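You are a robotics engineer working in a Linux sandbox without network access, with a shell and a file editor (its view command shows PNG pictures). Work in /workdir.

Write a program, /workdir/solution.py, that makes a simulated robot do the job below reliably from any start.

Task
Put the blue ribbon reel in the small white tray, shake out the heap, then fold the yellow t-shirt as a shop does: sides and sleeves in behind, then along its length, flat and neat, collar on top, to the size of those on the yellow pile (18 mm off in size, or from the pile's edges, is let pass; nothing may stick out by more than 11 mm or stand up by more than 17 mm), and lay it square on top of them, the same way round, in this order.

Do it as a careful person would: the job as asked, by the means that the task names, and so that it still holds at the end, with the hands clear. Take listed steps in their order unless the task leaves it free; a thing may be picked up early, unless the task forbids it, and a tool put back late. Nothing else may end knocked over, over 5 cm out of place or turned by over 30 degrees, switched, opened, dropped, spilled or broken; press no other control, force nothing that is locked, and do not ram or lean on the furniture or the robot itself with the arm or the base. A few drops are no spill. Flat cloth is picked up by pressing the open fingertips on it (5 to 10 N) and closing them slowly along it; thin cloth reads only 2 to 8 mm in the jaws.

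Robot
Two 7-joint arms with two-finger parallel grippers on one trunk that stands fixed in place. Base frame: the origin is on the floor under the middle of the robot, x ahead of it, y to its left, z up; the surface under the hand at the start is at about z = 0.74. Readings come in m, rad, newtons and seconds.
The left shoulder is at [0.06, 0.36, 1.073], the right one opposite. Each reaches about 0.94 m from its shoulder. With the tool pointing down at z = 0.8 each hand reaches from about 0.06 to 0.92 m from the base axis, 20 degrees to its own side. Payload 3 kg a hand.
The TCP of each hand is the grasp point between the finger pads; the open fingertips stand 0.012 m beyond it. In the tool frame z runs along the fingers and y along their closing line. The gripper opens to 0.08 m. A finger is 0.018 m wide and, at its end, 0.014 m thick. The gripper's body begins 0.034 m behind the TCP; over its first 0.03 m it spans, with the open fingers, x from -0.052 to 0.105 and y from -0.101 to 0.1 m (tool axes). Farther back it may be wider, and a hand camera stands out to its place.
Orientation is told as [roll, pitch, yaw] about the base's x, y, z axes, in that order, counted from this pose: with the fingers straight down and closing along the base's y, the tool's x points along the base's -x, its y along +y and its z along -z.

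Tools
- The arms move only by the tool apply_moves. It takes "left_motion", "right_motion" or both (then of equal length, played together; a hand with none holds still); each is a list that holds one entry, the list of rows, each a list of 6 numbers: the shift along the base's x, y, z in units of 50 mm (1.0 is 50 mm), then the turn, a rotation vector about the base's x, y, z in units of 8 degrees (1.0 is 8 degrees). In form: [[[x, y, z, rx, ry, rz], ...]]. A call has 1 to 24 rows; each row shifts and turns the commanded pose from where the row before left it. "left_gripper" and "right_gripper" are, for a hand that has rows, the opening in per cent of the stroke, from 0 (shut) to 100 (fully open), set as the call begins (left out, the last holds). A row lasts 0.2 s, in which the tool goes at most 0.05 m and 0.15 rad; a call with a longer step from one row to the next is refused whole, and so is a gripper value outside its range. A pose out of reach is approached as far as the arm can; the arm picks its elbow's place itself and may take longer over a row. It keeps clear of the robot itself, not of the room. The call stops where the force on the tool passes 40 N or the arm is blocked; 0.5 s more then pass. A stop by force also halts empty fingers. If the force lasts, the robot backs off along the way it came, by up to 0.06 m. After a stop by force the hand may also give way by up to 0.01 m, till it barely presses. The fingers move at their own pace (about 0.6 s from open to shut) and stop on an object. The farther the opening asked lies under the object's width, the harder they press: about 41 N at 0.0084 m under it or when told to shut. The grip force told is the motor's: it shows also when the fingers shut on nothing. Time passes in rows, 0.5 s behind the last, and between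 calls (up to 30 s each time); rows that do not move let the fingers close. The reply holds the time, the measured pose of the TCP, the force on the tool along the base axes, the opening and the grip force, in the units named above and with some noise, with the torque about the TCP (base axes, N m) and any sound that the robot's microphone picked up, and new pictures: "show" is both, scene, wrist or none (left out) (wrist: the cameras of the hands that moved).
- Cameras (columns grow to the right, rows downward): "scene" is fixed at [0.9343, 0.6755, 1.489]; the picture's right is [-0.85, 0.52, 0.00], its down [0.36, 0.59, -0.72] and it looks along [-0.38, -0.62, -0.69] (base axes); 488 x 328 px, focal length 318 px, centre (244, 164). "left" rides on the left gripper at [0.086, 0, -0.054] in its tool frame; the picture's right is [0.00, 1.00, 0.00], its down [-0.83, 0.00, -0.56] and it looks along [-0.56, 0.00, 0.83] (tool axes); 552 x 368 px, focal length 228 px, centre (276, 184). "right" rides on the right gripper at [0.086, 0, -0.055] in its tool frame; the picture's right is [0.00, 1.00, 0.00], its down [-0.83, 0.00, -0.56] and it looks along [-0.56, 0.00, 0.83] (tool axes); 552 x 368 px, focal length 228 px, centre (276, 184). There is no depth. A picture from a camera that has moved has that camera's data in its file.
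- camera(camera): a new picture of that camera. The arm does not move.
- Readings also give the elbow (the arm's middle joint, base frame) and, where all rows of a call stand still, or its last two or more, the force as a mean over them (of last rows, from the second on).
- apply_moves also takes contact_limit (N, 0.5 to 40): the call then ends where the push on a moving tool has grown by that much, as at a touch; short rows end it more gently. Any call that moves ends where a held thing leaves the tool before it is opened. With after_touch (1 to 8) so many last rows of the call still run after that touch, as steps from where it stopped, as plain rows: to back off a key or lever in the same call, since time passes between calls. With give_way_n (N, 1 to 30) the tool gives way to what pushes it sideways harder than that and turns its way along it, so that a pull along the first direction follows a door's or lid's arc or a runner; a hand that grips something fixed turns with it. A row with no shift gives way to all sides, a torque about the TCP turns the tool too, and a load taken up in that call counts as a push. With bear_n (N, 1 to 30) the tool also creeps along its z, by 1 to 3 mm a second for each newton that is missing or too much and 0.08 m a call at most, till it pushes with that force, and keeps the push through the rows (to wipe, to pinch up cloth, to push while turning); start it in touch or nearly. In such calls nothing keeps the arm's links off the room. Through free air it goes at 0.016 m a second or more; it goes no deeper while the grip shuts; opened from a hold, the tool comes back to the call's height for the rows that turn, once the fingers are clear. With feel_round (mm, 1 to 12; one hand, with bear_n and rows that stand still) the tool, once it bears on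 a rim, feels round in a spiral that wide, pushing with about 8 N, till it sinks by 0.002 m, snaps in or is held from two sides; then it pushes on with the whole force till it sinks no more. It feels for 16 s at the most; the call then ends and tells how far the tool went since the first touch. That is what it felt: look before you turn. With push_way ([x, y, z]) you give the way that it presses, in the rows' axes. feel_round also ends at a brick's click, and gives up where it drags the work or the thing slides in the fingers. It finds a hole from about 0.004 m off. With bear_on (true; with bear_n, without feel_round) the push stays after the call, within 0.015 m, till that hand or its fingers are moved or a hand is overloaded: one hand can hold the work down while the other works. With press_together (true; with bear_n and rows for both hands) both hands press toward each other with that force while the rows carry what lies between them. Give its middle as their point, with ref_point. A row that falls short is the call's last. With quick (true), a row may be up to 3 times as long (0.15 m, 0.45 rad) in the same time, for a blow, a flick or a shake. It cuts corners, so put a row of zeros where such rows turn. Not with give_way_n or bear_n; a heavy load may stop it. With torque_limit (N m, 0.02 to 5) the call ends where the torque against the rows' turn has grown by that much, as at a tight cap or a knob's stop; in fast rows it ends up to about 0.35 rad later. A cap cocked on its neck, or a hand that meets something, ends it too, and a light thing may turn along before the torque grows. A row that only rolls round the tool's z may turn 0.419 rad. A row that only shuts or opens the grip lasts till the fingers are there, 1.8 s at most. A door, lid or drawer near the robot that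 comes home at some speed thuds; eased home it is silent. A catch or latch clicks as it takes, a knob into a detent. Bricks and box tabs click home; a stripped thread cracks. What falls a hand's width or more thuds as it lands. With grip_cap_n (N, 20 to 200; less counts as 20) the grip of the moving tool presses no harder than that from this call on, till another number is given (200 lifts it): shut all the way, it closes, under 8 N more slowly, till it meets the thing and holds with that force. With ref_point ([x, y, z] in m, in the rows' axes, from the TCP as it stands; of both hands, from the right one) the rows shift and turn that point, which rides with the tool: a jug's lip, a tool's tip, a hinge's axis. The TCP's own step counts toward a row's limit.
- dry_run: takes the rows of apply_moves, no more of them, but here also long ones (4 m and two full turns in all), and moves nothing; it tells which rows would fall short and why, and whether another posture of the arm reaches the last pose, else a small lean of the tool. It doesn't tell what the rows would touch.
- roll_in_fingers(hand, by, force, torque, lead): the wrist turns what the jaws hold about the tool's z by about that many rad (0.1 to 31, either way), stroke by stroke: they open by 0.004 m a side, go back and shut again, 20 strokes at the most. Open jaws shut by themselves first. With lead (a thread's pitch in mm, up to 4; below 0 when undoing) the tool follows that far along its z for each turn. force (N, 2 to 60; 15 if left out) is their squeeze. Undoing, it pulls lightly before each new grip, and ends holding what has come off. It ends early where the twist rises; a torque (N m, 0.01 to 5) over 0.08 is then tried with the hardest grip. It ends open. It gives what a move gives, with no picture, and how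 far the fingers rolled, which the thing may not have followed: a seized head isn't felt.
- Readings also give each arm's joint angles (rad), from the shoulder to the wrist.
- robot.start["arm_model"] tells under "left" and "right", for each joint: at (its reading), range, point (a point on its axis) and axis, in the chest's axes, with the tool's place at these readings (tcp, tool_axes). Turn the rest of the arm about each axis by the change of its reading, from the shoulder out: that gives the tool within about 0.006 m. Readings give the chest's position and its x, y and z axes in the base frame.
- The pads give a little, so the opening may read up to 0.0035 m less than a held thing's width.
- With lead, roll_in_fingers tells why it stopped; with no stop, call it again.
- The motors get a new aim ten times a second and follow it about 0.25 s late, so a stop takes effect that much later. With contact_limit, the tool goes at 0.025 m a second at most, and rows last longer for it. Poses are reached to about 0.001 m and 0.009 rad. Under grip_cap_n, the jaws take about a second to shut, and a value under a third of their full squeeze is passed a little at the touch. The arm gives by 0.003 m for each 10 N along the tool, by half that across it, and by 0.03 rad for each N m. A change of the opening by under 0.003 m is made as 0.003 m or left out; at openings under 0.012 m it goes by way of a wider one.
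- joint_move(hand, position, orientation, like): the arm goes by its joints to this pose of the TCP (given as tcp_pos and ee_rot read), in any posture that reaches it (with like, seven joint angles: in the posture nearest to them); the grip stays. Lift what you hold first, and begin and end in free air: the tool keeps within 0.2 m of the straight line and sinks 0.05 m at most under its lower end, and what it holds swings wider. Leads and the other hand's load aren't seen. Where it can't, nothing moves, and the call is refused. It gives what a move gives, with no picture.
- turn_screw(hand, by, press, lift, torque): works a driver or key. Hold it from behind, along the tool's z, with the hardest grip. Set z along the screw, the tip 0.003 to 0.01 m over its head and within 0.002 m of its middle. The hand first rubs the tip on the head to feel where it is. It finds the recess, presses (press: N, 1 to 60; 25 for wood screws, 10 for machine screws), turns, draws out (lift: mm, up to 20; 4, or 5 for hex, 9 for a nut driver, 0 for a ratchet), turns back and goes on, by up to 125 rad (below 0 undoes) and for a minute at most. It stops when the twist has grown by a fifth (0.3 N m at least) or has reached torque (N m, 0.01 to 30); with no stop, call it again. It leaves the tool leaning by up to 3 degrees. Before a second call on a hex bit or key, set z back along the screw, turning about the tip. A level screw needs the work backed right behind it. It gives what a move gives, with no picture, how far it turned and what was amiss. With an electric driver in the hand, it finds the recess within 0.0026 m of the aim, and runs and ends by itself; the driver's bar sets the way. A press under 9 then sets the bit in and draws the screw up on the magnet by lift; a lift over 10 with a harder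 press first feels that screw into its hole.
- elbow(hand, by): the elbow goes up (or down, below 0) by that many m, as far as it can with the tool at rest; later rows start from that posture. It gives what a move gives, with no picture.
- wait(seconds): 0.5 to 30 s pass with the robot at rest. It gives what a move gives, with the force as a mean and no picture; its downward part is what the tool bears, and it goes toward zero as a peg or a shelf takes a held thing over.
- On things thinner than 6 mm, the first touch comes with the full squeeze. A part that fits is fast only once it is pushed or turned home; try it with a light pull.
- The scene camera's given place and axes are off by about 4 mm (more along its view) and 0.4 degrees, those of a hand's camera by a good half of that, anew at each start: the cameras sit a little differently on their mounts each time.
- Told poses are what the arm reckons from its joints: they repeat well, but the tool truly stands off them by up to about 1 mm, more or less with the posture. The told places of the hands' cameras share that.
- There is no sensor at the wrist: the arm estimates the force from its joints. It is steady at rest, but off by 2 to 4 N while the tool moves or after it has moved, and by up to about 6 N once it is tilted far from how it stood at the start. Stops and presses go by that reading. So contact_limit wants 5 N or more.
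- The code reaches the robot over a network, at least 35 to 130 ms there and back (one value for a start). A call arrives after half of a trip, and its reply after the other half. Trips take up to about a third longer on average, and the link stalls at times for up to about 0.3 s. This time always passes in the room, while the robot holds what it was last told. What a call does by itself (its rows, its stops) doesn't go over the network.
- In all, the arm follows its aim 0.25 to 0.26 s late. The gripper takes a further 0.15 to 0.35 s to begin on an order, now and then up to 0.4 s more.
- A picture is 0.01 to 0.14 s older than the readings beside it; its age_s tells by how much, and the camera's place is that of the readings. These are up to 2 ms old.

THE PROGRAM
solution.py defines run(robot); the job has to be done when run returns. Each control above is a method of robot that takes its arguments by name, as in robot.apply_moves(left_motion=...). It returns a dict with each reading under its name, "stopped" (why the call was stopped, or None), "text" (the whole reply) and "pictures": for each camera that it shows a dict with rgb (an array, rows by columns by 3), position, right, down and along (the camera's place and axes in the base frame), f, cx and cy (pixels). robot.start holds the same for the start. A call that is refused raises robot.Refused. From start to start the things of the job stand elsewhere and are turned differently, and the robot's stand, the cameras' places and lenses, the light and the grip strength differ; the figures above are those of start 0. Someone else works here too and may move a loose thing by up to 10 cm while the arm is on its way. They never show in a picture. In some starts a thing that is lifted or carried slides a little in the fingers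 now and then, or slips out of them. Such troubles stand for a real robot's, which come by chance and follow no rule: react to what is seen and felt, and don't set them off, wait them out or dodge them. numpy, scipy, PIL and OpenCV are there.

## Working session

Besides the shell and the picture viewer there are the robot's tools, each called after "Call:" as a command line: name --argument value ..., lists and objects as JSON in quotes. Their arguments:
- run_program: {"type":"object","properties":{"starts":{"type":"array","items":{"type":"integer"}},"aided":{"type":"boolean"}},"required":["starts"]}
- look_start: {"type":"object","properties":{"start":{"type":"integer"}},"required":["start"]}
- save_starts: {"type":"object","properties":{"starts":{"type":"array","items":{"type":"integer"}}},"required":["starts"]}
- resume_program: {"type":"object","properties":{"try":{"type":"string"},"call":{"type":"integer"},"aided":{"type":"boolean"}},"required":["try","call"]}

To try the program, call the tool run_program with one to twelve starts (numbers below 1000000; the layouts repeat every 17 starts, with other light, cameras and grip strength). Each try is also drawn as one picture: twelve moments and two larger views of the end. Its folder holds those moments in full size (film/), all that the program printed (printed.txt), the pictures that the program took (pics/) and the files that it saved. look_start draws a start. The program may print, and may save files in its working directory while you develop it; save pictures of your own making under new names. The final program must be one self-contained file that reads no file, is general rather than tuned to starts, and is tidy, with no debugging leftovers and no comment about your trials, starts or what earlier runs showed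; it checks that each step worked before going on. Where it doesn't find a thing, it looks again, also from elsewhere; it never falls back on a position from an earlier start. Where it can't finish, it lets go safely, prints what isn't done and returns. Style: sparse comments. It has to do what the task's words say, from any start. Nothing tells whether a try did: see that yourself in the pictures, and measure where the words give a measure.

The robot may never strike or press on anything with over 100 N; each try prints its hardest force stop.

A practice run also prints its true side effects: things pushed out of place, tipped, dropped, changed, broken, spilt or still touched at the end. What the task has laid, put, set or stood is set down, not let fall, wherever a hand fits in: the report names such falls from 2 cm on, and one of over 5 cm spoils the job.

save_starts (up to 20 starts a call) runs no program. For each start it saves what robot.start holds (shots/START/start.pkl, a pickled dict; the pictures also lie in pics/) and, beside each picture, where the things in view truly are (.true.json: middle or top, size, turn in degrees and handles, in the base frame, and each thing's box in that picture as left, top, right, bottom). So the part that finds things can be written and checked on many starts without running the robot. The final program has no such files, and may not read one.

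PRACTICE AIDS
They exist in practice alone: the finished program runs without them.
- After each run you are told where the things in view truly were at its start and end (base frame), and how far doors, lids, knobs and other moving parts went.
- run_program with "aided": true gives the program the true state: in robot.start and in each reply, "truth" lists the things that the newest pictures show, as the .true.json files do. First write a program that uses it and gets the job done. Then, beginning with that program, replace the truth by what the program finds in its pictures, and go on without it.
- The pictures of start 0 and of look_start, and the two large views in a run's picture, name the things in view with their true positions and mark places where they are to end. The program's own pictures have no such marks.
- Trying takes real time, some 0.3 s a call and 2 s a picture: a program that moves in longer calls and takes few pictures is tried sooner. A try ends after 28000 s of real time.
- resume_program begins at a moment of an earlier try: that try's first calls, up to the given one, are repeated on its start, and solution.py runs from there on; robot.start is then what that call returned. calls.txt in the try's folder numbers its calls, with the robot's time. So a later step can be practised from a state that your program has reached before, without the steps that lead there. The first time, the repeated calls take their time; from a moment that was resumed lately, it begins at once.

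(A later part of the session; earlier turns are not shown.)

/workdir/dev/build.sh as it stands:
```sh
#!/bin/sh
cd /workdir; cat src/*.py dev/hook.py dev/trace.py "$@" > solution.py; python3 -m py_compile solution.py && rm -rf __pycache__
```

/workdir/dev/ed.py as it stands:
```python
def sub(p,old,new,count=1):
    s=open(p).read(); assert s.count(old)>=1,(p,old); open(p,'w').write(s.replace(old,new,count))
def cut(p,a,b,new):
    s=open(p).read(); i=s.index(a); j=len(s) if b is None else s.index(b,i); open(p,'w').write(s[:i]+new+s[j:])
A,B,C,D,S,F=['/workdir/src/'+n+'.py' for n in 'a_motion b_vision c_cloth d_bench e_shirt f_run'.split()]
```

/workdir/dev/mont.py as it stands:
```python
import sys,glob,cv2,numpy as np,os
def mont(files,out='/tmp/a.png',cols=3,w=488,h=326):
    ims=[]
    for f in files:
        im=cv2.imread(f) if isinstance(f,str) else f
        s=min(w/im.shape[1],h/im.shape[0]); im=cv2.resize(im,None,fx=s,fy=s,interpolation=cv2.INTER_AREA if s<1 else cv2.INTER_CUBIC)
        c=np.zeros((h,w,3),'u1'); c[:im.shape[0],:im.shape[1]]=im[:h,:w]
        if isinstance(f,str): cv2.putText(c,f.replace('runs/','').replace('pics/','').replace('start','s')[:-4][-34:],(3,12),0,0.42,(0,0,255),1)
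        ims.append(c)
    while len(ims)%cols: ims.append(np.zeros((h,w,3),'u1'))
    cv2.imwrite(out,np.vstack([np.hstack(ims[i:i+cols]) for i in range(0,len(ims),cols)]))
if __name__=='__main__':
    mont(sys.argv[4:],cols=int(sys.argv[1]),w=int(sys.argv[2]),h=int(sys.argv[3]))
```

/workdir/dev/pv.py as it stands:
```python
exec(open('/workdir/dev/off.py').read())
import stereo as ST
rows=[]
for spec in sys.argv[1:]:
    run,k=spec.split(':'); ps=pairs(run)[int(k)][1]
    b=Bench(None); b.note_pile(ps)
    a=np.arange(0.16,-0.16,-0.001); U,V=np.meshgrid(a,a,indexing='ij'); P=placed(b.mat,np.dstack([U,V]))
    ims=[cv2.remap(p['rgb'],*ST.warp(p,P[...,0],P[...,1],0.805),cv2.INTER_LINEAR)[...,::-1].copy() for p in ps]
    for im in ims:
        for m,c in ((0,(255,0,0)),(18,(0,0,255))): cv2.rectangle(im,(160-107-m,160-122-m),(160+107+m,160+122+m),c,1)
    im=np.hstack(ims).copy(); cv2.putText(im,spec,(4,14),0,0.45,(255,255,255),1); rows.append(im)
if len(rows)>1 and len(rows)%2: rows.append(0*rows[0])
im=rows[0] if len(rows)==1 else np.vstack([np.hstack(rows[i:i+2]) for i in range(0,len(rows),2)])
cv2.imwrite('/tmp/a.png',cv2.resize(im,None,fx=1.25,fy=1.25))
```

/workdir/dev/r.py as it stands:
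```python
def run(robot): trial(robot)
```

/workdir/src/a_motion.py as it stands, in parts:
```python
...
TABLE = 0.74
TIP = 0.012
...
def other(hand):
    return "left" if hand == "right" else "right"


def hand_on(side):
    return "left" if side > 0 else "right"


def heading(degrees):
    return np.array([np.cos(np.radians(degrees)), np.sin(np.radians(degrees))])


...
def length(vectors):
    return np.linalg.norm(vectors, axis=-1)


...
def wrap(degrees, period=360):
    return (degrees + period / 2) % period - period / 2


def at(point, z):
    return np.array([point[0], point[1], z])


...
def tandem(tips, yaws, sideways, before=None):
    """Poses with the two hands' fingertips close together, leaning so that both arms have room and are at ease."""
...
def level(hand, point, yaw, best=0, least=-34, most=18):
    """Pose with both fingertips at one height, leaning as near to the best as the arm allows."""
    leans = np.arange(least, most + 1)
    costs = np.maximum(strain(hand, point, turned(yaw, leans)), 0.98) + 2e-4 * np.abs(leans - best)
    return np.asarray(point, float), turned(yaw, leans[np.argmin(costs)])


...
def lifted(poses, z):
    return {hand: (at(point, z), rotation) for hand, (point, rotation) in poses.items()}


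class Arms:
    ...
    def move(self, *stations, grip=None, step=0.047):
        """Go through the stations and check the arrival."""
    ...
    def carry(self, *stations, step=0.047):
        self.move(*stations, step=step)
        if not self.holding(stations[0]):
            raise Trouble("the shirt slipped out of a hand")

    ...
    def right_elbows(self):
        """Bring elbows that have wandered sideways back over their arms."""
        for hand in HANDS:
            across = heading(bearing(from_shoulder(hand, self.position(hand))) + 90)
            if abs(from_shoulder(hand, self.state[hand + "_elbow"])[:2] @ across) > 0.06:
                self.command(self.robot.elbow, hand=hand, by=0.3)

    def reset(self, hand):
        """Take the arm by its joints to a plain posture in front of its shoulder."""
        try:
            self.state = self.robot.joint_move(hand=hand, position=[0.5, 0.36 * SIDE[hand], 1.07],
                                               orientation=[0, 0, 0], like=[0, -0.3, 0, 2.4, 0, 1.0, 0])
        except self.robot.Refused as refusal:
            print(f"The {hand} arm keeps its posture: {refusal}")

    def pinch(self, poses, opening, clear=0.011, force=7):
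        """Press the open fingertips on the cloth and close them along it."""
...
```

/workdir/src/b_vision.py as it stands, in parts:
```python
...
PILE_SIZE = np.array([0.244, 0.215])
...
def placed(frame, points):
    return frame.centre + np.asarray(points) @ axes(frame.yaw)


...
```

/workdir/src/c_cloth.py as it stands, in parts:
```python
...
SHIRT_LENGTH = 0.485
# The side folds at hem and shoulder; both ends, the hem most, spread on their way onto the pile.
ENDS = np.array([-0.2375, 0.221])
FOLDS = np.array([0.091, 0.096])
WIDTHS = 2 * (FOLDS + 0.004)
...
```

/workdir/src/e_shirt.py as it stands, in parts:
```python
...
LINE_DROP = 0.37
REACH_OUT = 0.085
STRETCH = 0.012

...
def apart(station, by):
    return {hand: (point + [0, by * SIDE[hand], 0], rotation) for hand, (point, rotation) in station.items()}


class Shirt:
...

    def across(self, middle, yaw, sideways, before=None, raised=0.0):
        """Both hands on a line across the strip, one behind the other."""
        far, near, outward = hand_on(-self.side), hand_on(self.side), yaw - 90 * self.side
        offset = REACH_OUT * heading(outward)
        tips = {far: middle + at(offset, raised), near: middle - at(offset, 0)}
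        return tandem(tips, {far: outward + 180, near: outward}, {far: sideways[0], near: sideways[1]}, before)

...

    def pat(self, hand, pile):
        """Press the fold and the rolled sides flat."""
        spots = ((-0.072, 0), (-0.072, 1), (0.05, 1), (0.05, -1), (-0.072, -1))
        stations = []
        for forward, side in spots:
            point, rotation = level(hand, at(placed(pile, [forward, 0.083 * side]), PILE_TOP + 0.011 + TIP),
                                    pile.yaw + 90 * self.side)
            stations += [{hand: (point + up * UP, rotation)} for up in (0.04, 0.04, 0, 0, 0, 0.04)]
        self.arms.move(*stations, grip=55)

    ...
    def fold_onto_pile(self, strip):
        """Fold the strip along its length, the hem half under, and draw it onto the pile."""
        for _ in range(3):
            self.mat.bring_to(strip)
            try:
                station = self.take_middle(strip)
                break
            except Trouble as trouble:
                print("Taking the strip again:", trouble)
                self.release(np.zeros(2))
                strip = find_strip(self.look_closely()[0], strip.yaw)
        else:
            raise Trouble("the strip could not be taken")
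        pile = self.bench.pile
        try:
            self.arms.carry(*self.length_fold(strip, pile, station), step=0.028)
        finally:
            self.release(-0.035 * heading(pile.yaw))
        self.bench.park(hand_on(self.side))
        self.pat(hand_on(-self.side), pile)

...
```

View /tmp/a.png

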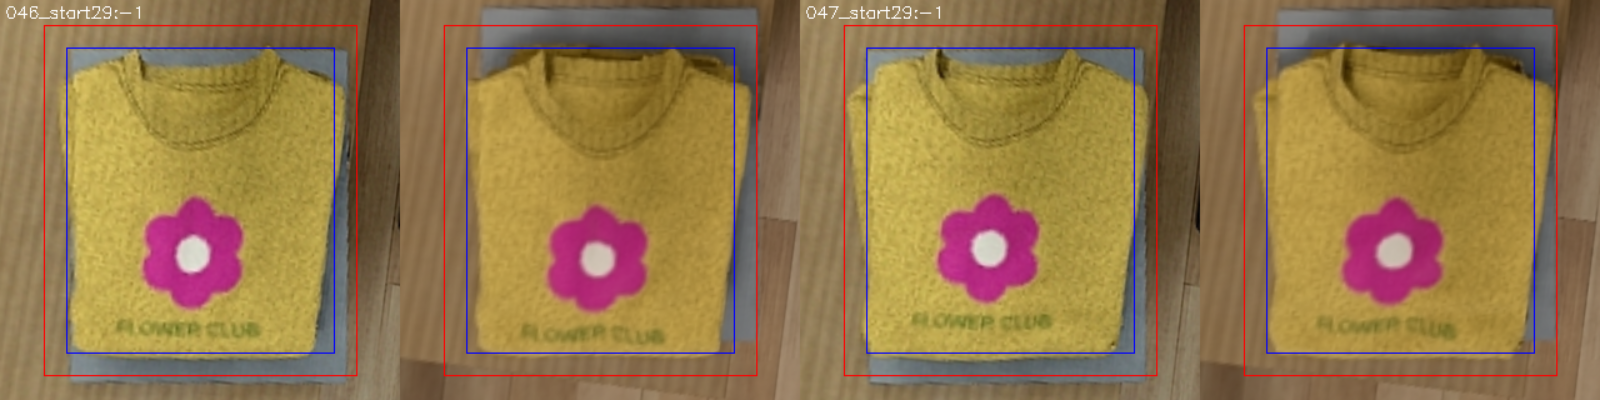

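```bash
cd /workdir; grep -H '^P \|^T ' runs/041_start29/log.txt | cut -c1-220; cat dev/e41.py; grep -H '^T \|GAPS' runs/03[6-9]*/log.txt | cut -c1-240; grep 'bear_n' runs/047_start29/log.txt | cut -c1-260; grep -H 'bear_n' runs/035_start1/log.txt runs/040_start32/log.txt | tail -22 | cut -c1-220
```

```text
runs/041_start29/log.txt:P u 0.00 out -1 open 55 force 7 inset 0.013 yaw 0: z 0.755 gap 0.0023 -> 0.0023 real 775
runs/041_start29/log.txt:P u -0.09 out -1 open 85 force 7 inset 0.013 yaw 0: z 0.756 gap 0.0060 -> 0.0060 real 823
runs/041_start29/log.txt:P u -0.17 out -1 open 55 force 10 inset 0.013 yaw 0: z 0.757 gap 0.0057 -> 0.0031 real 880
runs/041_start29/log.txt:P u 0.00 out 1 open 85 force 7 inset 0.013 yaw 0: z 0.757 gap 0.0052 -> 0.0052 real 935
runs/041_start29/log.txt:P u -0.09 out 1 open 55 force 7 inset 0.025 yaw 0: z 0.757 gap 0.0031 -> 0.0031 real 983
runs/041_start29/log.txt:P u -0.17 out 1 open 55 force 7 inset 0.004 yaw 0: z 0.756 gap 0.0055 -> 0.0055 real 1043
def run(robot):
    arms, bench, mat, shirt = restore(robot, '040_start29', 144)
    arms.reset('left'); arms.reset('right')
    try:
        bench.park('left')
        for a in ((0.0, -1, 55, 7, 0.0125), (-0.09, -1, 85, 7, 0.0125), (-0.17, -1, 55, 10, 0.0125)): probe(arms, *a)
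        bench.park('right')
        for a in ((0.0, 1, 85, 7, 0.0125), (-0.09, 1, 55, 7, 0.025), (-0.17, 1, 55, 7, 0.004)): probe(arms, *a)
        bench.views(-0.13, 0.17, 0.6)
    except Exception: print(traceback.format_exc())
runs/036_start1/log.txt:T start own (-235   45  11) (-236  -58   2) ( 151   42   6) ( 149  -37   1) neck ( 235   -1   2) corners (-235 -105  12) (-241   99   4) ( 228 -101  21) ( 224  100  13) top 0.763 real 1888
runs/036_start1/log.txt:T pinched own (-221   52  10) (-219  -68   2) ( 133   42   5) ( 143  -33   1) neck ( 216   -5   2) corners (-217 -112   2) (-227  106   4) ( 206 -104  25) ( 202  105  14) top 0.774 real 2036
runs/036_start1/log.txt:T 0 own (-216   51  10) (-214  -67   2) ( 132   43   5) ( 141  -32   1) neck ( 215   -5   2) corners (-213 -111   2) (-222  104   4) ( 206 -102  25) ( 201  106  14) top 0.795 real 2053
runs/036_start1/log.txt:T 1 own (-127   51  10) (-128  -61   2) ( 131   44   6) ( 137  -29   1) neck ( 215   -4   2) corners (-129 -105   2) (-136  105   4) ( 205 -101  25) ( 204  105  13) top 0.864 real 2068
runs/036_start1/log.txt:T 2 own ( -27   53   7) ( -30  -60   2) ( 119   29  11) ( 100   -8   2) neck ( 212   -2   2) corners ( -37 -101   2) ( -38  108   2) ( 213  -84   1) ( 207  104   8) top 0.914 real 2080
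runs/036_start1/log.txt:T 3 own ( -27   54   8) ( -30  -60   2) (  60   22  10) (  42   -5   5) neck ( 142    8   2) corners ( -37 -101   2) ( -39  108   3) ( 141 -102   1) ( 124  120   1) top 0.92 real 2097
runs/036_start1/log.txt:T 4 own ( -47   51   4) ( -32  -60   2) ( -18   25  18) ( -26   -4  16) neck (  50   10   2) corners ( -98  -99 110) (-103  106 127) (  42 -111   2) (  23  133   1) top 0.907 real 2114
runs/036_start1/log.txt:T 5 own ( -86   52   2) ( -68  -57   1) ( -74   26  19) ( -81   -2  11) neck (  -6   13   2) corners (-179 -100 111) (-193  107 105) (  -7  -96   9) ( -37  136   1) top 0.875 real 2136
runs/036_start1/log.txt:T 6 own (-201   51   2) (-183  -57   1) (-190   26  19) (-197   -2  11) neck (-123   13   2) corners (-299 -100 106) (-313  106 100) (-124  -96   9) (-153  135   1) top 0.869 real 2153
runs/036_start1/log.txt:T 7 own (-260   58  13) (-253  -64  11) (-297   23  43) (-300    1  40) neck (-251   12   3) corners (-436 -102 101) (-446  103  92) (-244  -98  23) (-273  139  21) top 0.864 real 2172
runs/036_start1/log.txt:T 8 own (-312   62  53) (-302  -64  50) (-360   23  59) (-361   -2  55) neck (-299   13  49) corners (-506 -104  96) (-516  102  86) (-311 -115  52) (-334  139  44) top 0.859 real 2187
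runs/036_start1/log.txt:T 9 own (-371   68  56) (-359  -61  59) (-419   25  59) (-419    1  54) neck (-357   18  54) corners (-566 -105  76) (-579  100  69) (-357 -106  56) (-369  118  45) top 0.84 real 2207
runs/036_start1/log.txt:T end own (  92   67  56) ( 101  -62  59) (  43   27  59) (  42    2  54) neck ( 105   17  54) corners (-118 -100  44) (-122  106  45) ( 103 -107  57) (  95  118  44) top 0.82 real 2245
runs/037_start1/log.txt:T 1 own (-204   50  10) (-204  -65   2) ( 110   46   6) ( 119  -27   1) neck ( 193    0   2) corners (-202 -108   2) (-210  104   4) ( 187  -98  24) ( 181  108  14) top 0.831 real 169
runs/037_start1/log.txt:T 3 own (-204   50  10) (-204  -65   2) (   1   49   5) (  10  -24   1) neck (  85    4   2) corners (-202 -108   2) (-210  104   3) (  79  -94  24) (  73  111  14) top 0.842 real 180
runs/037_start1/log.txt:T 5 own (-238   42  11) (-231  -61   2) (-154   51  15) (-146  -20   1) neck ( -69    7   2) corners (-260  -99  84) (-271  108  81) ( -73  -90  24) ( -85  115  12) top 0.848 real 193
runs/037_start1/log.txt:T 7 own (-257   50   4) (-261  -57   4) (-283   53  40) (-273  -17  25) neck (-207   12   2) corners (-403 -101  91) (-411  107  81) (-199  -87  24) (-226  121  12) top 0.853 real 207
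runs/037_start1/log.txt:T 9 own (-339   54  55) (-325  -64  60) (-403   52  65) (-388  -18  55) neck (-320   10  54) corners (-534 -102  76) (-542  102  67) (-321 -106  50) (-341  121  58) top 0.839 real 224
runs/037_start1/log.txt:T end own (  90   52  55) ( 103  -66  60) (  26   50  65) (  40  -20  55) neck ( 109    7  54) corners (-117 -101  68) (-120  106  61) ( 105 -108  50) (  91  118  58) top 0.824 real 259
runs/038_start1/log.txt:T pat own (  90   52  55) ( 104  -66  60) (  26   49  65) (  40  -20  55) neck ( 109    7  54) corners (-117 -101  68) (-122  105  66) ( 105 -108  50) (  91  118  58) top 0.822 real 175
runs/038_start1/log.txt:T pat own (  90   52  55) ( 103  -66  61) (  26   49  65) (  40  -20  55) neck ( 109    6  54) corners (-119 -103  60) (-123  105  65) ( 105 -108  50) (  90  118  59) top 0.822 real 198
runs/038_start1/log.txt:T end own (  90   52  55) ( 103  -66  61) (  26   49  65) (  40  -20  55) neck ( 109    6  54) corners (-119 -103  60) (-123  105  65) ( 105 -108  50) (  90  118  59) top 0.822 real 203
runs/039_start1/log.txt:T patted own (-232   48  11) (-233  -59   2) ( 150   42   6) ( 149  -37   1) neck ( 235   -1   2) corners (-232 -108  12) (-237  101   3) ( 225 -102  14) ( 222  102  10) top 0.762 real 27
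runs/039_start1/log.txt:T pinched own (-221   52  11) (-220  -68   2) ( 136   40   5) ( 143  -35   1) neck ( 217   -9   2) corners (-218 -111   2) (-226  106   4) ( 204 -109  19) ( 198  108   1) top 0.777 real 108
runs/039_start1/log.txt:T laid own (  89   49  55) ( 102  -66  59) (  32   47  61) (  48  -22  55) neck ( 113    0  51) corners (-116 -101  67) (-118  105  62) ( 107 -105  53) (  99  114  60) top 0.822 real 179
  #153 t=338.8 bear_n=7 l [0.661, -0.117, 0.758] [0, 1, -172] F[-1.3, 0.1, 1.9] g0.0718  
  #154 t=340.1 bear_n=7 l [0.662, -0.117, 0.756] [0, 1, -172] F[-2.6, -1.0, 5.7] g0.0718  
  #155 t=346.3 bear_n=7 left_gr=0.0 l [0.663, -0.117, 0.757] [0, 1, -172] F[-1.9, 1.4, 7.1] g0.0078  
  #163 t=354.3 bear_n=7 r [0.509, -0.138, 0.764] [0, 3, 8] F[1.6, 0.1, 2.6] g0.0720  
  #164 t=355.7 bear_n=7 r [0.509, -0.138, 0.759] [0, 3, 8] F[0.8, -0.2, 1.1] g0.0720  
  #165 t=357.1 bear_n=7 r [0.509, -0.138, 0.757] [0, 3, 8] F[1.1, -0.2, 6.0] g0.0720  
  #166 t=361.7 bear_n=7 right_g=0.0 r [0.509, -0.138, 0.757] [0, 3, 8] F[1.8, -2.3, 5.2] g0.0039  
runs/040_start32/log.txt:  #55 t=115.0 bear_n=7 r [0.661, -0.43, 0.755] [0, 0, -6] F[-0.2, 0.0, 5.5] g0.0554  
runs/040_start32/log.txt:  #56 t=118.6 bear_n=7 right_g=0.0 r [0.661, -0.43, 0.755] [0, 0, -6] F[0.8, -2.0, 7.3] g0.0031  
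runs/040_start32/log.txt:  #68 t=151.4 bear_n=7 l [0.468, -0.176, 0.755] [0, 0, -51] F[0.3, 2.2, 4.9] g0.0398 r [0.746, -0.526, 0.754] [0, 0, 128] F[-0.2, -0.9, 4.9] g0.0398  
runs/040_start32/log.txt:  #69 t=157.6 bear_n=7 left_gr=0.0 right_g=0.0 l [0.469, -0.177, 0.755] [0, 0, -51] F[0.7, 0.8, 5.2] g0.0039 r [0.747, -0.526, 0.754] [0, 0, 129] F[1.7, -0.3, 7.7] g0.0047  
runs/040_start32/log.txt:  #84 t=197.0 bear_n=7 l [0.651, -0.199, 0.757] [0, -18, -78] F[0.1, 1.4, 7.1] g0.0398 r [0.717, -0.504, 0.758] [0, 0, 102] F[0.3, 0.1, 1.8] g0.0398  
runs/040_start32/log.txt:  #85 t=198.4 bear_n=7 l [0.651, -0.199, 0.757] [0, -18, -78] F[0.8, 0.6, 6.3] g0.0398 r [0.717, -0.504, 0.754] [0, 0, 102] F[-0.1, -0.3, 4.6] g0.0398  
runs/040_start32/log.txt:  #86 t=204.6 bear_n=7 left_gr=0.0 right_g=0.0 l [0.652, -0.2, 0.757] [1, -18, -78] F[1.3, 0.9, 7.1] g0.0039 r [0.717, -0.505, 0.753] [0, 0, 102] F[2.0, 0.0, 6.6] g0.0035  
runs/040_start32/log.txt:  #101 t=238.2 bear_n=7 l [0.567, -0.036, 0.755] [0, 0, -105] F[0.6, 1.3, 5.4] g0.0398 r [0.456, -0.447, 0.76] [0, 0, 75] F[1.2, -1.2, 1.6] g0.0398  
runs/040_start32/log.txt:  #102 t=239.6 bear_n=7 l [0.567, -0.036, 0.755] [0, 0, -105] F[0.0, 0.5, 6.9] g0.0398 r [0.455, -0.447, 0.756] [0, 0, 75] F[1.0, -1.9, 2.7] g0.0398  
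runs/040_start32/log.txt:  #103 t=245.8 bear_n=7 left_gr=0.0 right_g=0.0 l [0.568, -0.037, 0.755] [0, 0, -105] F[-0.9, 1.7, 7.2] g0.0039 r [0.456, -0.447, 0.755] [0, 0, 75] F[1.2, -2.4, 7.3] g0.0039  
runs/040_start32/log.txt:  #116 t=272.6 bear_n=7 l [0.579, -0.084, 0.755] [0, 0, -88] F[-1.3, 1.6, 4.2] g0.0363 r [0.59, -0.51, 0.755] [0, 0, 92] F[-1.2, -1.7, 6.1] g0.0359  
runs/040_start32/log.txt:  #117 t=275.9 bear_n=7 left_gr=0.0 right_g=0.0 l [0.58, -0.084, 0.755] [0, 0, -88] F[-1.4, -0.1, 7.9] g0.0035 r [0.592, -0.511, 0.756] [0, 0, 92] F[0.6, -1.5, 6.2] g0.0031  
runs/040_start32/log.txt:  #129 t=305.1 bear_n=7 l [0.599, 0.015, 0.755] [0, 0, -85] F[-0.2, 0.9, 5.5] g0.0355 r [0.632, -0.409, 0.757] [0, 0, 94] F[1.3, -0.5, 2.4] g0.0359  
runs/040_start32/log.txt:  #130 t=306.5 bear_n=7 l [0.599, 0.014, 0.755] [0, 0, -85] F[0.0, 2.1, 5.5] g0.0355 r [0.632, -0.409, 0.754] [0, 0, 94] F[1.7, 0.0, 4.9] g0.0359  
runs/040_start32/log.txt:  #131 t=309.5 bear_n=7 left_gr=0.0 right_g=0.0 l [0.6, 0.014, 0.755] [0, 0, -86] F[-0.8, 2.4, 6.8] g0.0027 r [0.632, -0.409, 0.754] [0, 0, 94] F[1.2, 0.1, 5.0] g0.0031  
runs/040_start32/log.txt:  #151 t=355.6 bear_n=7 l [0.599, -0.207, 0.759] [0, 10, -175] F[-1.0, -0.5, 3.9] g0.0437  
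runs/040_start32/log.txt:  #152 t=357.0 bear_n=7 l [0.598, -0.207, 0.758] [0, 10, -175] F[0.0, 0.2, 6.4] g0.0437  
runs/040_start32/log.txt:  #153 t=363.2 bear_n=7 left_gr=0.0 l [0.6, -0.207, 0.758] [0, 10, -175] F[-0.1, 1.4, 7.2] g0.0031  
runs/040_start32/log.txt:  #157 t=370.6 bear_n=7 r [0.434, -0.222, 0.762] [0, 9, 5] F[0.8, -1.1, 1.6] g0.0441  
runs/040_start32/log.txt:  #158 t=372.0 bear_n=7 r [0.434, -0.222, 0.758] [0, 9, 5] F[0.8, -0.6, 3.7] g0.0441  
runs/040_start32/log.txt:  #159 t=373.4 bear_n=7 r [0.434, -0.222, 0.757] [1, 9, 5] F[0.5, -0.5, 5.6] g0.0441  
runs/040_start32/log.txt:  #160 t=376.2 bear_n=7 right_g=0.0 r [0.434, -0.222, 0.757] [1, 9, 6] F[-0.9, 2.1, 7.3] g0.0031  
```

```bash
cd /workdir; echo 'def run(robot): trial(robot, pull=0, gain=0, opening=55, reach=0.093)' > dev/r.py
sh dev/build.sh dev/x41.py dev/e47.py dev/r.py
```

```text
(no output)
```

Call:
resume_program --try "045_start29" --call 147 --aided true

```text
start 29: the program ran to its end; ended at 390 s after 32 calls; force stops 0; side effects: tee board was pushed out of place; picture: runs/048_start29/film.png
truly, at the start (base frame, m): blue ribbon reel middle [0.543, 0.075, 0.8], turned -71.0 degrees; small white tray top [0.768, -0.56, 0.744], turned -106.0 degrees; yellow t-shirt middle [0.654, -0.253, 0.776], its own corners (two of the hem, then the upper outer ends) [[0.581, -0.249, 0.743], [0.666, -0.231, 0.76], [0.67, -0.354, 0.741], [0.6, -0.176, 0.741]], the middle of its top edge [0.747, -0.3, 0.742], 17% lying open; folded yellow t-shirt middle [0.606, 0.095, 0.779], turned -71.0 degrees; folded yellow t-shirt middle [0.613, 0.103, 0.758], turned -72.0 degrees; grey pile mat middle [0.61, 0.097, 0.744], turned -71.0 degrees
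truly, at the end (base frame, m): blue ribbon reel middle [0.768, -0.559, 0.755], turned -125.0 degrees; small white tray top [0.769, -0.56, 0.744], turned -106.0 degrees; yellow t-shirt middle [0.521, 0.283, 0.8], its own corners (two of the hem, then the upper outer ends) [[0.57, 0.195, 0.795], [0.481, 0.173, 0.798], [0.511, 0.236, 0.796], [0.47, 0.238, 0.804]], the middle of its top edge [0.541, 0.162, 0.781], 29% lying open
```

```bash
cd /workdir; grep '^T \|GAPS\|Error\|packet' runs/048_start29/log.txt | cut -c1-330; python3 dev/pv.py 046_start29:-1 048_start29:-1
```

```text
T far own (-215   55  14) (-237  -40   2) ( 132   -6   3) ( 136  -46   8) neck ( 227   18   2) corners (-232  -86  17) (-213  118  12) ( 221  -90  11) ( 210  108  18) top 0.767 real 42
T pinched own (-211   48  11) (-226  -50   2) ( 126   -8   3) ( 125  -49   6) neck ( 219   10   2) corners (-217  -97  14) (-213  111  18) ( 205  -99  11) ( 208  100  17) top 0.78 real 96
GAPS 0.0039 0.0034
GAPS 0.0039 0.0034
T laid own (  96   40  55) ( 107  -52  58) (  49  -14  56) (  41  -55  64) neck ( 127    6  43) corners (-108  -96  65) (-102  102  61) ( 119 -105  63) ( 119  102  64) top 0.824 real 152
T patted own (  97   39  55) ( 107  -52  58) (  49  -14  56) (  41  -55  64) neck ( 126    6  41) corners (-108  -98  60) (-105  102  54) ( 120 -105  63) ( 117  105  63) top 0.817 real 192
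= packet_errors (0.011,0.004,0.017)
```

View /tmp/a.png

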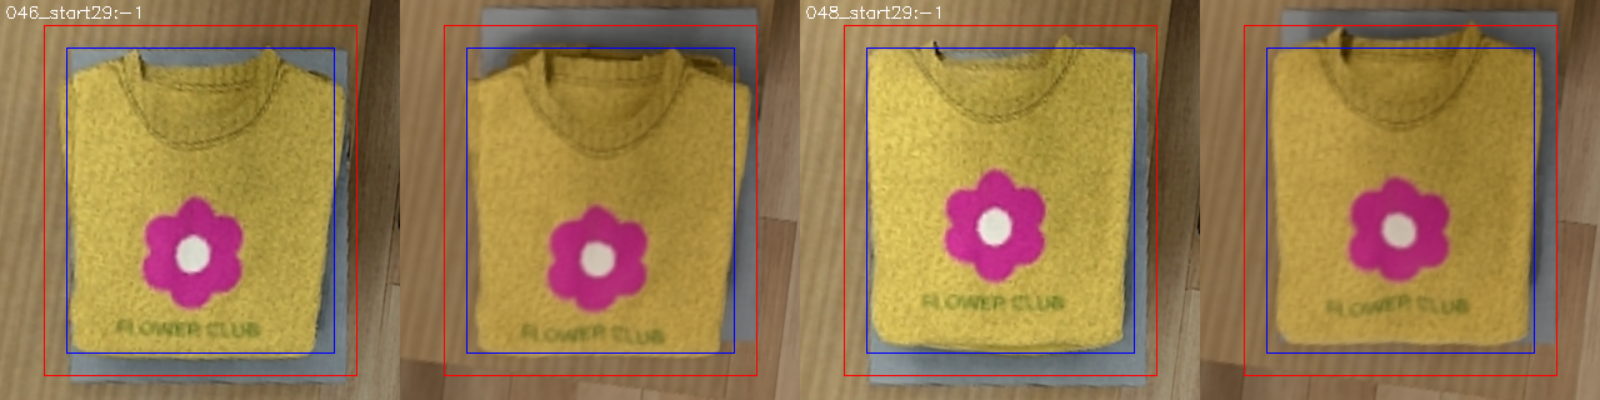

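```bash
cd /workdir; python3 - <<'EOF'
exec(open('/workdir/dev/ed.py').read())
sub(C,"FOLDS = np.array([0.091, 0.096])","FOLDS = np.array([0.094, 0.097])")
sub(C,"# The side folds at hem and shoulder; both ends, the hem most, spread on their way onto the pile.","# The side folds at hem and shoulder, a little narrower than the pile since they spread in the last fold.")
sub(S,"REACH_OUT = 0.085\n","")
cut(S,"    def across(self","    def pat(self",'''    def across(self, middle, strip, sideways, before=None, raised=0.0):
        """Both hands on a line across the strip, at its edges, one behind the other."""
        far, near, outward = hand_on(-self.side), hand_on(self.side), strip.yaw - 90 * self.side
        offset = (strip.size[1] / 2 - 0.005) * heading(outward)
        tips = {far: middle + at(offset, raised), near: middle - at(offset, 0)}
        return tandem(tips, {far: outward + 180, near: outward}, {far: sideways[0], near: sideways[1]}, before)

    def take_middle(self, strip):
        """Pinch both edges of the strip, the far one first, which then leans out of the way; returns the poses."""
        arms, far, near = self.arms, hand_on(-self.side), hand_on(self.side)
        outward = strip.yaw - 90 * self.side
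        edge = strip.centre + (strip.size[1] / 2 - 0.005) * heading(outward)
        first = {far: level(far, at(edge, TABLE + TIP), outward + 180, 10)}
        station = self.across(at(strip.centre, TABLE), strip, (24, 0), raised=0.022)
        second = {near: station[near]}
        for hand in (near, far):
            arms.reset(hand)
        arms.move(apart(lifted(first | second, 1.0), 0.16), grip=55)
        arms.right_elbows()
        arms.pinch(first, 55, clear=0.016)
        arms.carry({far: station[far]}, step=0.02)
        arms.move(apart(lifted(second, 0.9), 0.13), lifted(second, 0.87))
        arms.pinch(second, 55, clear=0.016)
        return station

    def length_fold(self, strip, pile, first):
        """From the strip's middle low over the hem half, which rolls under, until the fold lies on the pile's."""
        end = placed(pile, [0.019 - PILE_SIZE[0] / 2, 0])
        run, turn = length(end - strip.centre), wrap(pile.yaw - strip.yaw)
        stations = [first]
        for way, height, sideways in ((0, 0.038, 24), (0, 0.075, 24), (0.05, 0.085, 24), (0.18, 0.085, 20),
                                      (0.32, 0.095, 16), (run - 0.13, 0.095, 16), (run - 0.06, 0.09, 16), (run, 0.08, 16)):
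            part = np.clip((way - 0.05) / 0.2, 0, 1)
            point = (1 - part) * placed(strip, [-way, 0]) + part * (end + heading(pile.yaw) * (run - way))
            stations.append(self.across(at(point, TABLE + height), strip._replace(yaw=strip.yaw + turn * part),
                                        [sideways] * 2, stations[-1]))
        return stations[1:]

''')
sub(S,"""            try:
                station = self.take_middle(strip)""","""            try:
                strip = strip._replace(centre=placed(strip, [-0.006, 0]))
                station = self.take_middle(strip)""")
EOF
ls runs/040_start29/v*.png | wc -l; python3 dev/mont.py 5 320 192 $(ls runs/040_start29/v*.png | tail -22); grep -v '^  #\|^TRUE\|^= pile' runs/040_start29/log.txt | tail -82 | cut -c1-170
```

```text
38
> lift right [0.698, -0.098, 0.74] 0.011 real 1247
> trail right real 1325
> work_on mask(0.038) mask(0.000) real 1381
> spread_by_tips mask(0.038) real 1381
> lift_by_tip mask(0.038) real 1381
> lift right [0.708, -0.23, 0.74] 0.011 real 1381
> trail right real 1441
> work_on mask(0.056) mask(0.000) real 1491
> spread_by_tips mask(0.056) real 1491
> spread {left:([0.478, -0.038, 0.752],R),right:([0.747, -0.381, 0.752],R)} 0.620 0.440 real 1491
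> work_on mask(0.092) mask(0.000) real 1611
= fit_shirt Lie([0.803, -0.231],147.9,m0.33,ov0.513)
= best_hold (2.243,True,({left:([0.533, -0.152, 0.752],R),right:([0.843, -0.417, 0.752],R)},0.433,0.390))
> spread_by_tips mask(0.092) real 1611
> spread {left:([0.846, 0.037, 0.752],R),right:([0.632, -0.102, 0.752],R)} 0.620 0.440 real 1611
Shaking the shirt out again: a move was stopped: stopped in row 20 (left hand): the arm was blocked (arm near the other arm); the commanded pose is now the measured one
> let_go real 1615
> work_on mask(0.092) mask(0.000) real 1620
= fit_shirt Lie([0.803, -0.23],147.3,m0.33,ov0.514)
= best_hold (2.241,True,({left:([0.537, -0.148, 0.752],R),right:([0.841, -0.418, 0.752],R)},0.433,0.390))
> spread_by_tips mask(0.092) real 1620
> spread {left:([0.843, 0.038, 0.752],R),right:([0.826, -0.413, 0.752],R)} 0.620 0.440 real 1620
> work_on mask(0.088) mask(0.000) real 1741
= fit_shirt Lie([0.884, -0.199],-48.5,m0.29,ov0.440)
= best_hold (0.841,True,({left:([0.635, -0.134, 0.752],R),right:([0.744, -0.368, 0.752],R)},0.343,0.440))
> spread {left:([0.635, -0.134, 0.752],R),right:([0.744, -0.368, 0.752],R)} 0.343 0.440 real 1741
> work_on mask(0.129) mask(0.001) real 1851
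= fit_shirt Lie([0.627, -0.146],-108.7,m0.33,ov0.715)
= best_hold (0.514,True,({left:([0.79, 0.025, 0.752],R),right:([0.651, -0.357, 0.752],R)},0.424,0.370))
> spread {left:([0.79, 0.025, 0.752],R),right:([0.651, -0.357, 0.752],R)} 0.424 0.370 real 1852
> work_on mask(0.087) mask(0.002) real 1958
= fit_shirt Lie([0.785, -0.128],-75.3,m0.33,ov0.486)
= best_hold (0.351,False,({left:([0.639, 0.031, 0.752],R),right:([0.774, -0.359, 0.752],R)},0.424,0.370))
> spread {left:([0.639, 0.031, 0.752],R),right:([0.774, -0.359, 0.752],R)} 0.424 0.370 real 1958
> work_on mask(0.080) mask(0.000) real 2079
> spread_by_tips mask(0.080) real 2079
> spread {left:([0.596, -0.005, 0.752],R),right:([0.831, -0.357, 0.752],R)} 0.620 0.440 real 2079
> work_on mask(0.079) mask(0.000) real 2198
> spread_by_tips mask(0.079) real 2198
> spread {left:([0.825, 0.055, 0.752],R),right:([0.617, -0.055, 0.752],R)} 0.620 0.440 real 2198
Shaking the shirt out again: the left hand did not arrive
> let_go real 2203
> work_on mask(0.080) mask(0.000) real 2208
> spread_by_tips mask(0.080) real 2208
> spread {left:([0.824, 0.054, 0.752],R),right:([0.839, -0.381, 0.752],R)} 0.620 0.440 real 2208
> work_on mask(0.084) mask(0.000) real 2339
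> spread_by_tips mask(0.084) real 2339
> lift_by_tip mask(0.084) real 2339
> lift right [0.614, -0.043, 0.74] 0.011 real 2339
> trail right real 2407
> work_on mask(0.051) mask(0.000) real 2452
> spread_by_tips mask(0.051) real 2452
> spread {left:([0.444, -0.018, 0.752],R),right:([0.737, -0.37, 0.752],R)} 0.620 0.440 real 2452
> work_on mask(0.095) mask(0.000) real 2574
= fit_shirt Lie([0.81, -0.189],148.5,m0.30,ov0.523)
= best_hold (2.400,True,({left:([0.84, 0.079, 0.752],R),right:([0.678, -0.3, 0.752],R)},0.490,0.380))
> spread_by_tips mask(0.095) real 2574
> spread {left:([0.845, 0.083, 0.752],R),right:([0.644, -0.02, 0.752],R)} 0.620 0.440 real 2574
Shaking the shirt out again: a move was stopped: stopped in row 18 (left hand): the arm was blocked (arm near the other arm); the commanded pose is now the measured one
> let_go real 2578
> work_on mask(0.095) mask(0.000) real 2583
= fit_shirt Lie([0.81, -0.188],148.6,m0.29,ov0.524)
= best_hold (2.324,True,({left:([0.841, 0.081, 0.752],R),right:([0.648, -0.272, 0.752],R)},0.490,0.380))
> spread_by_tips mask(0.095) real 2583
> spread {left:([0.843, 0.083, 0.752],R),right:([0.829, -0.392, 0.752],R)} 0.620 0.440 real 2583
> work_on mask(0.098) mask(0.000) real 2688
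= fit_shirt Lie([0.808, -0.211],148.4,m0.31,ov0.560)
= best_hold (2.338,True,({left:([0.648, -0.207, 0.752],R),right:([0.848, -0.415, 0.752],R)},0.433,0.390))
> spread_by_tips mask(0.098) real 2688
> lift_by_tip mask(0.098) real 2688
> lift right [0.655, -0.049, 0.74] 0.011 real 2688
> trail right real 2752
> let_go real 2787
> look_at_pile Box([0.533, 0.325],-83.4,[0.3, 0.25]) real 2795
> bring Box([0.56, 0.207],-15.0,[0.3, 0.25]) [-1, 1] 0.018 8 real 2804
> slide Box([0.56, 0.207],-15.0,[0.3, 0.25]) [-1, 1] real 2804
> look_at_pile Box([0.56, 0.207],-49.3,[0.3, 0.25]) real 2819
> bring Box([0.609, 0.097],18.6,[0.3, 0.25]) [1, 1] 0.018 8 real 2823
> slide Box([0.609, 0.097],18.6,[0.3, 0.25]) [1, 1] real 2823
> look_at_pile Box([0.609, 0.097],2.3,[0.3, 0.25]) real 2846
Not done: the pile is not back in its place (the pile was lost from sight).
Not done: the shirt does not lie folded on the pile (the shirt would not lie flat).
```

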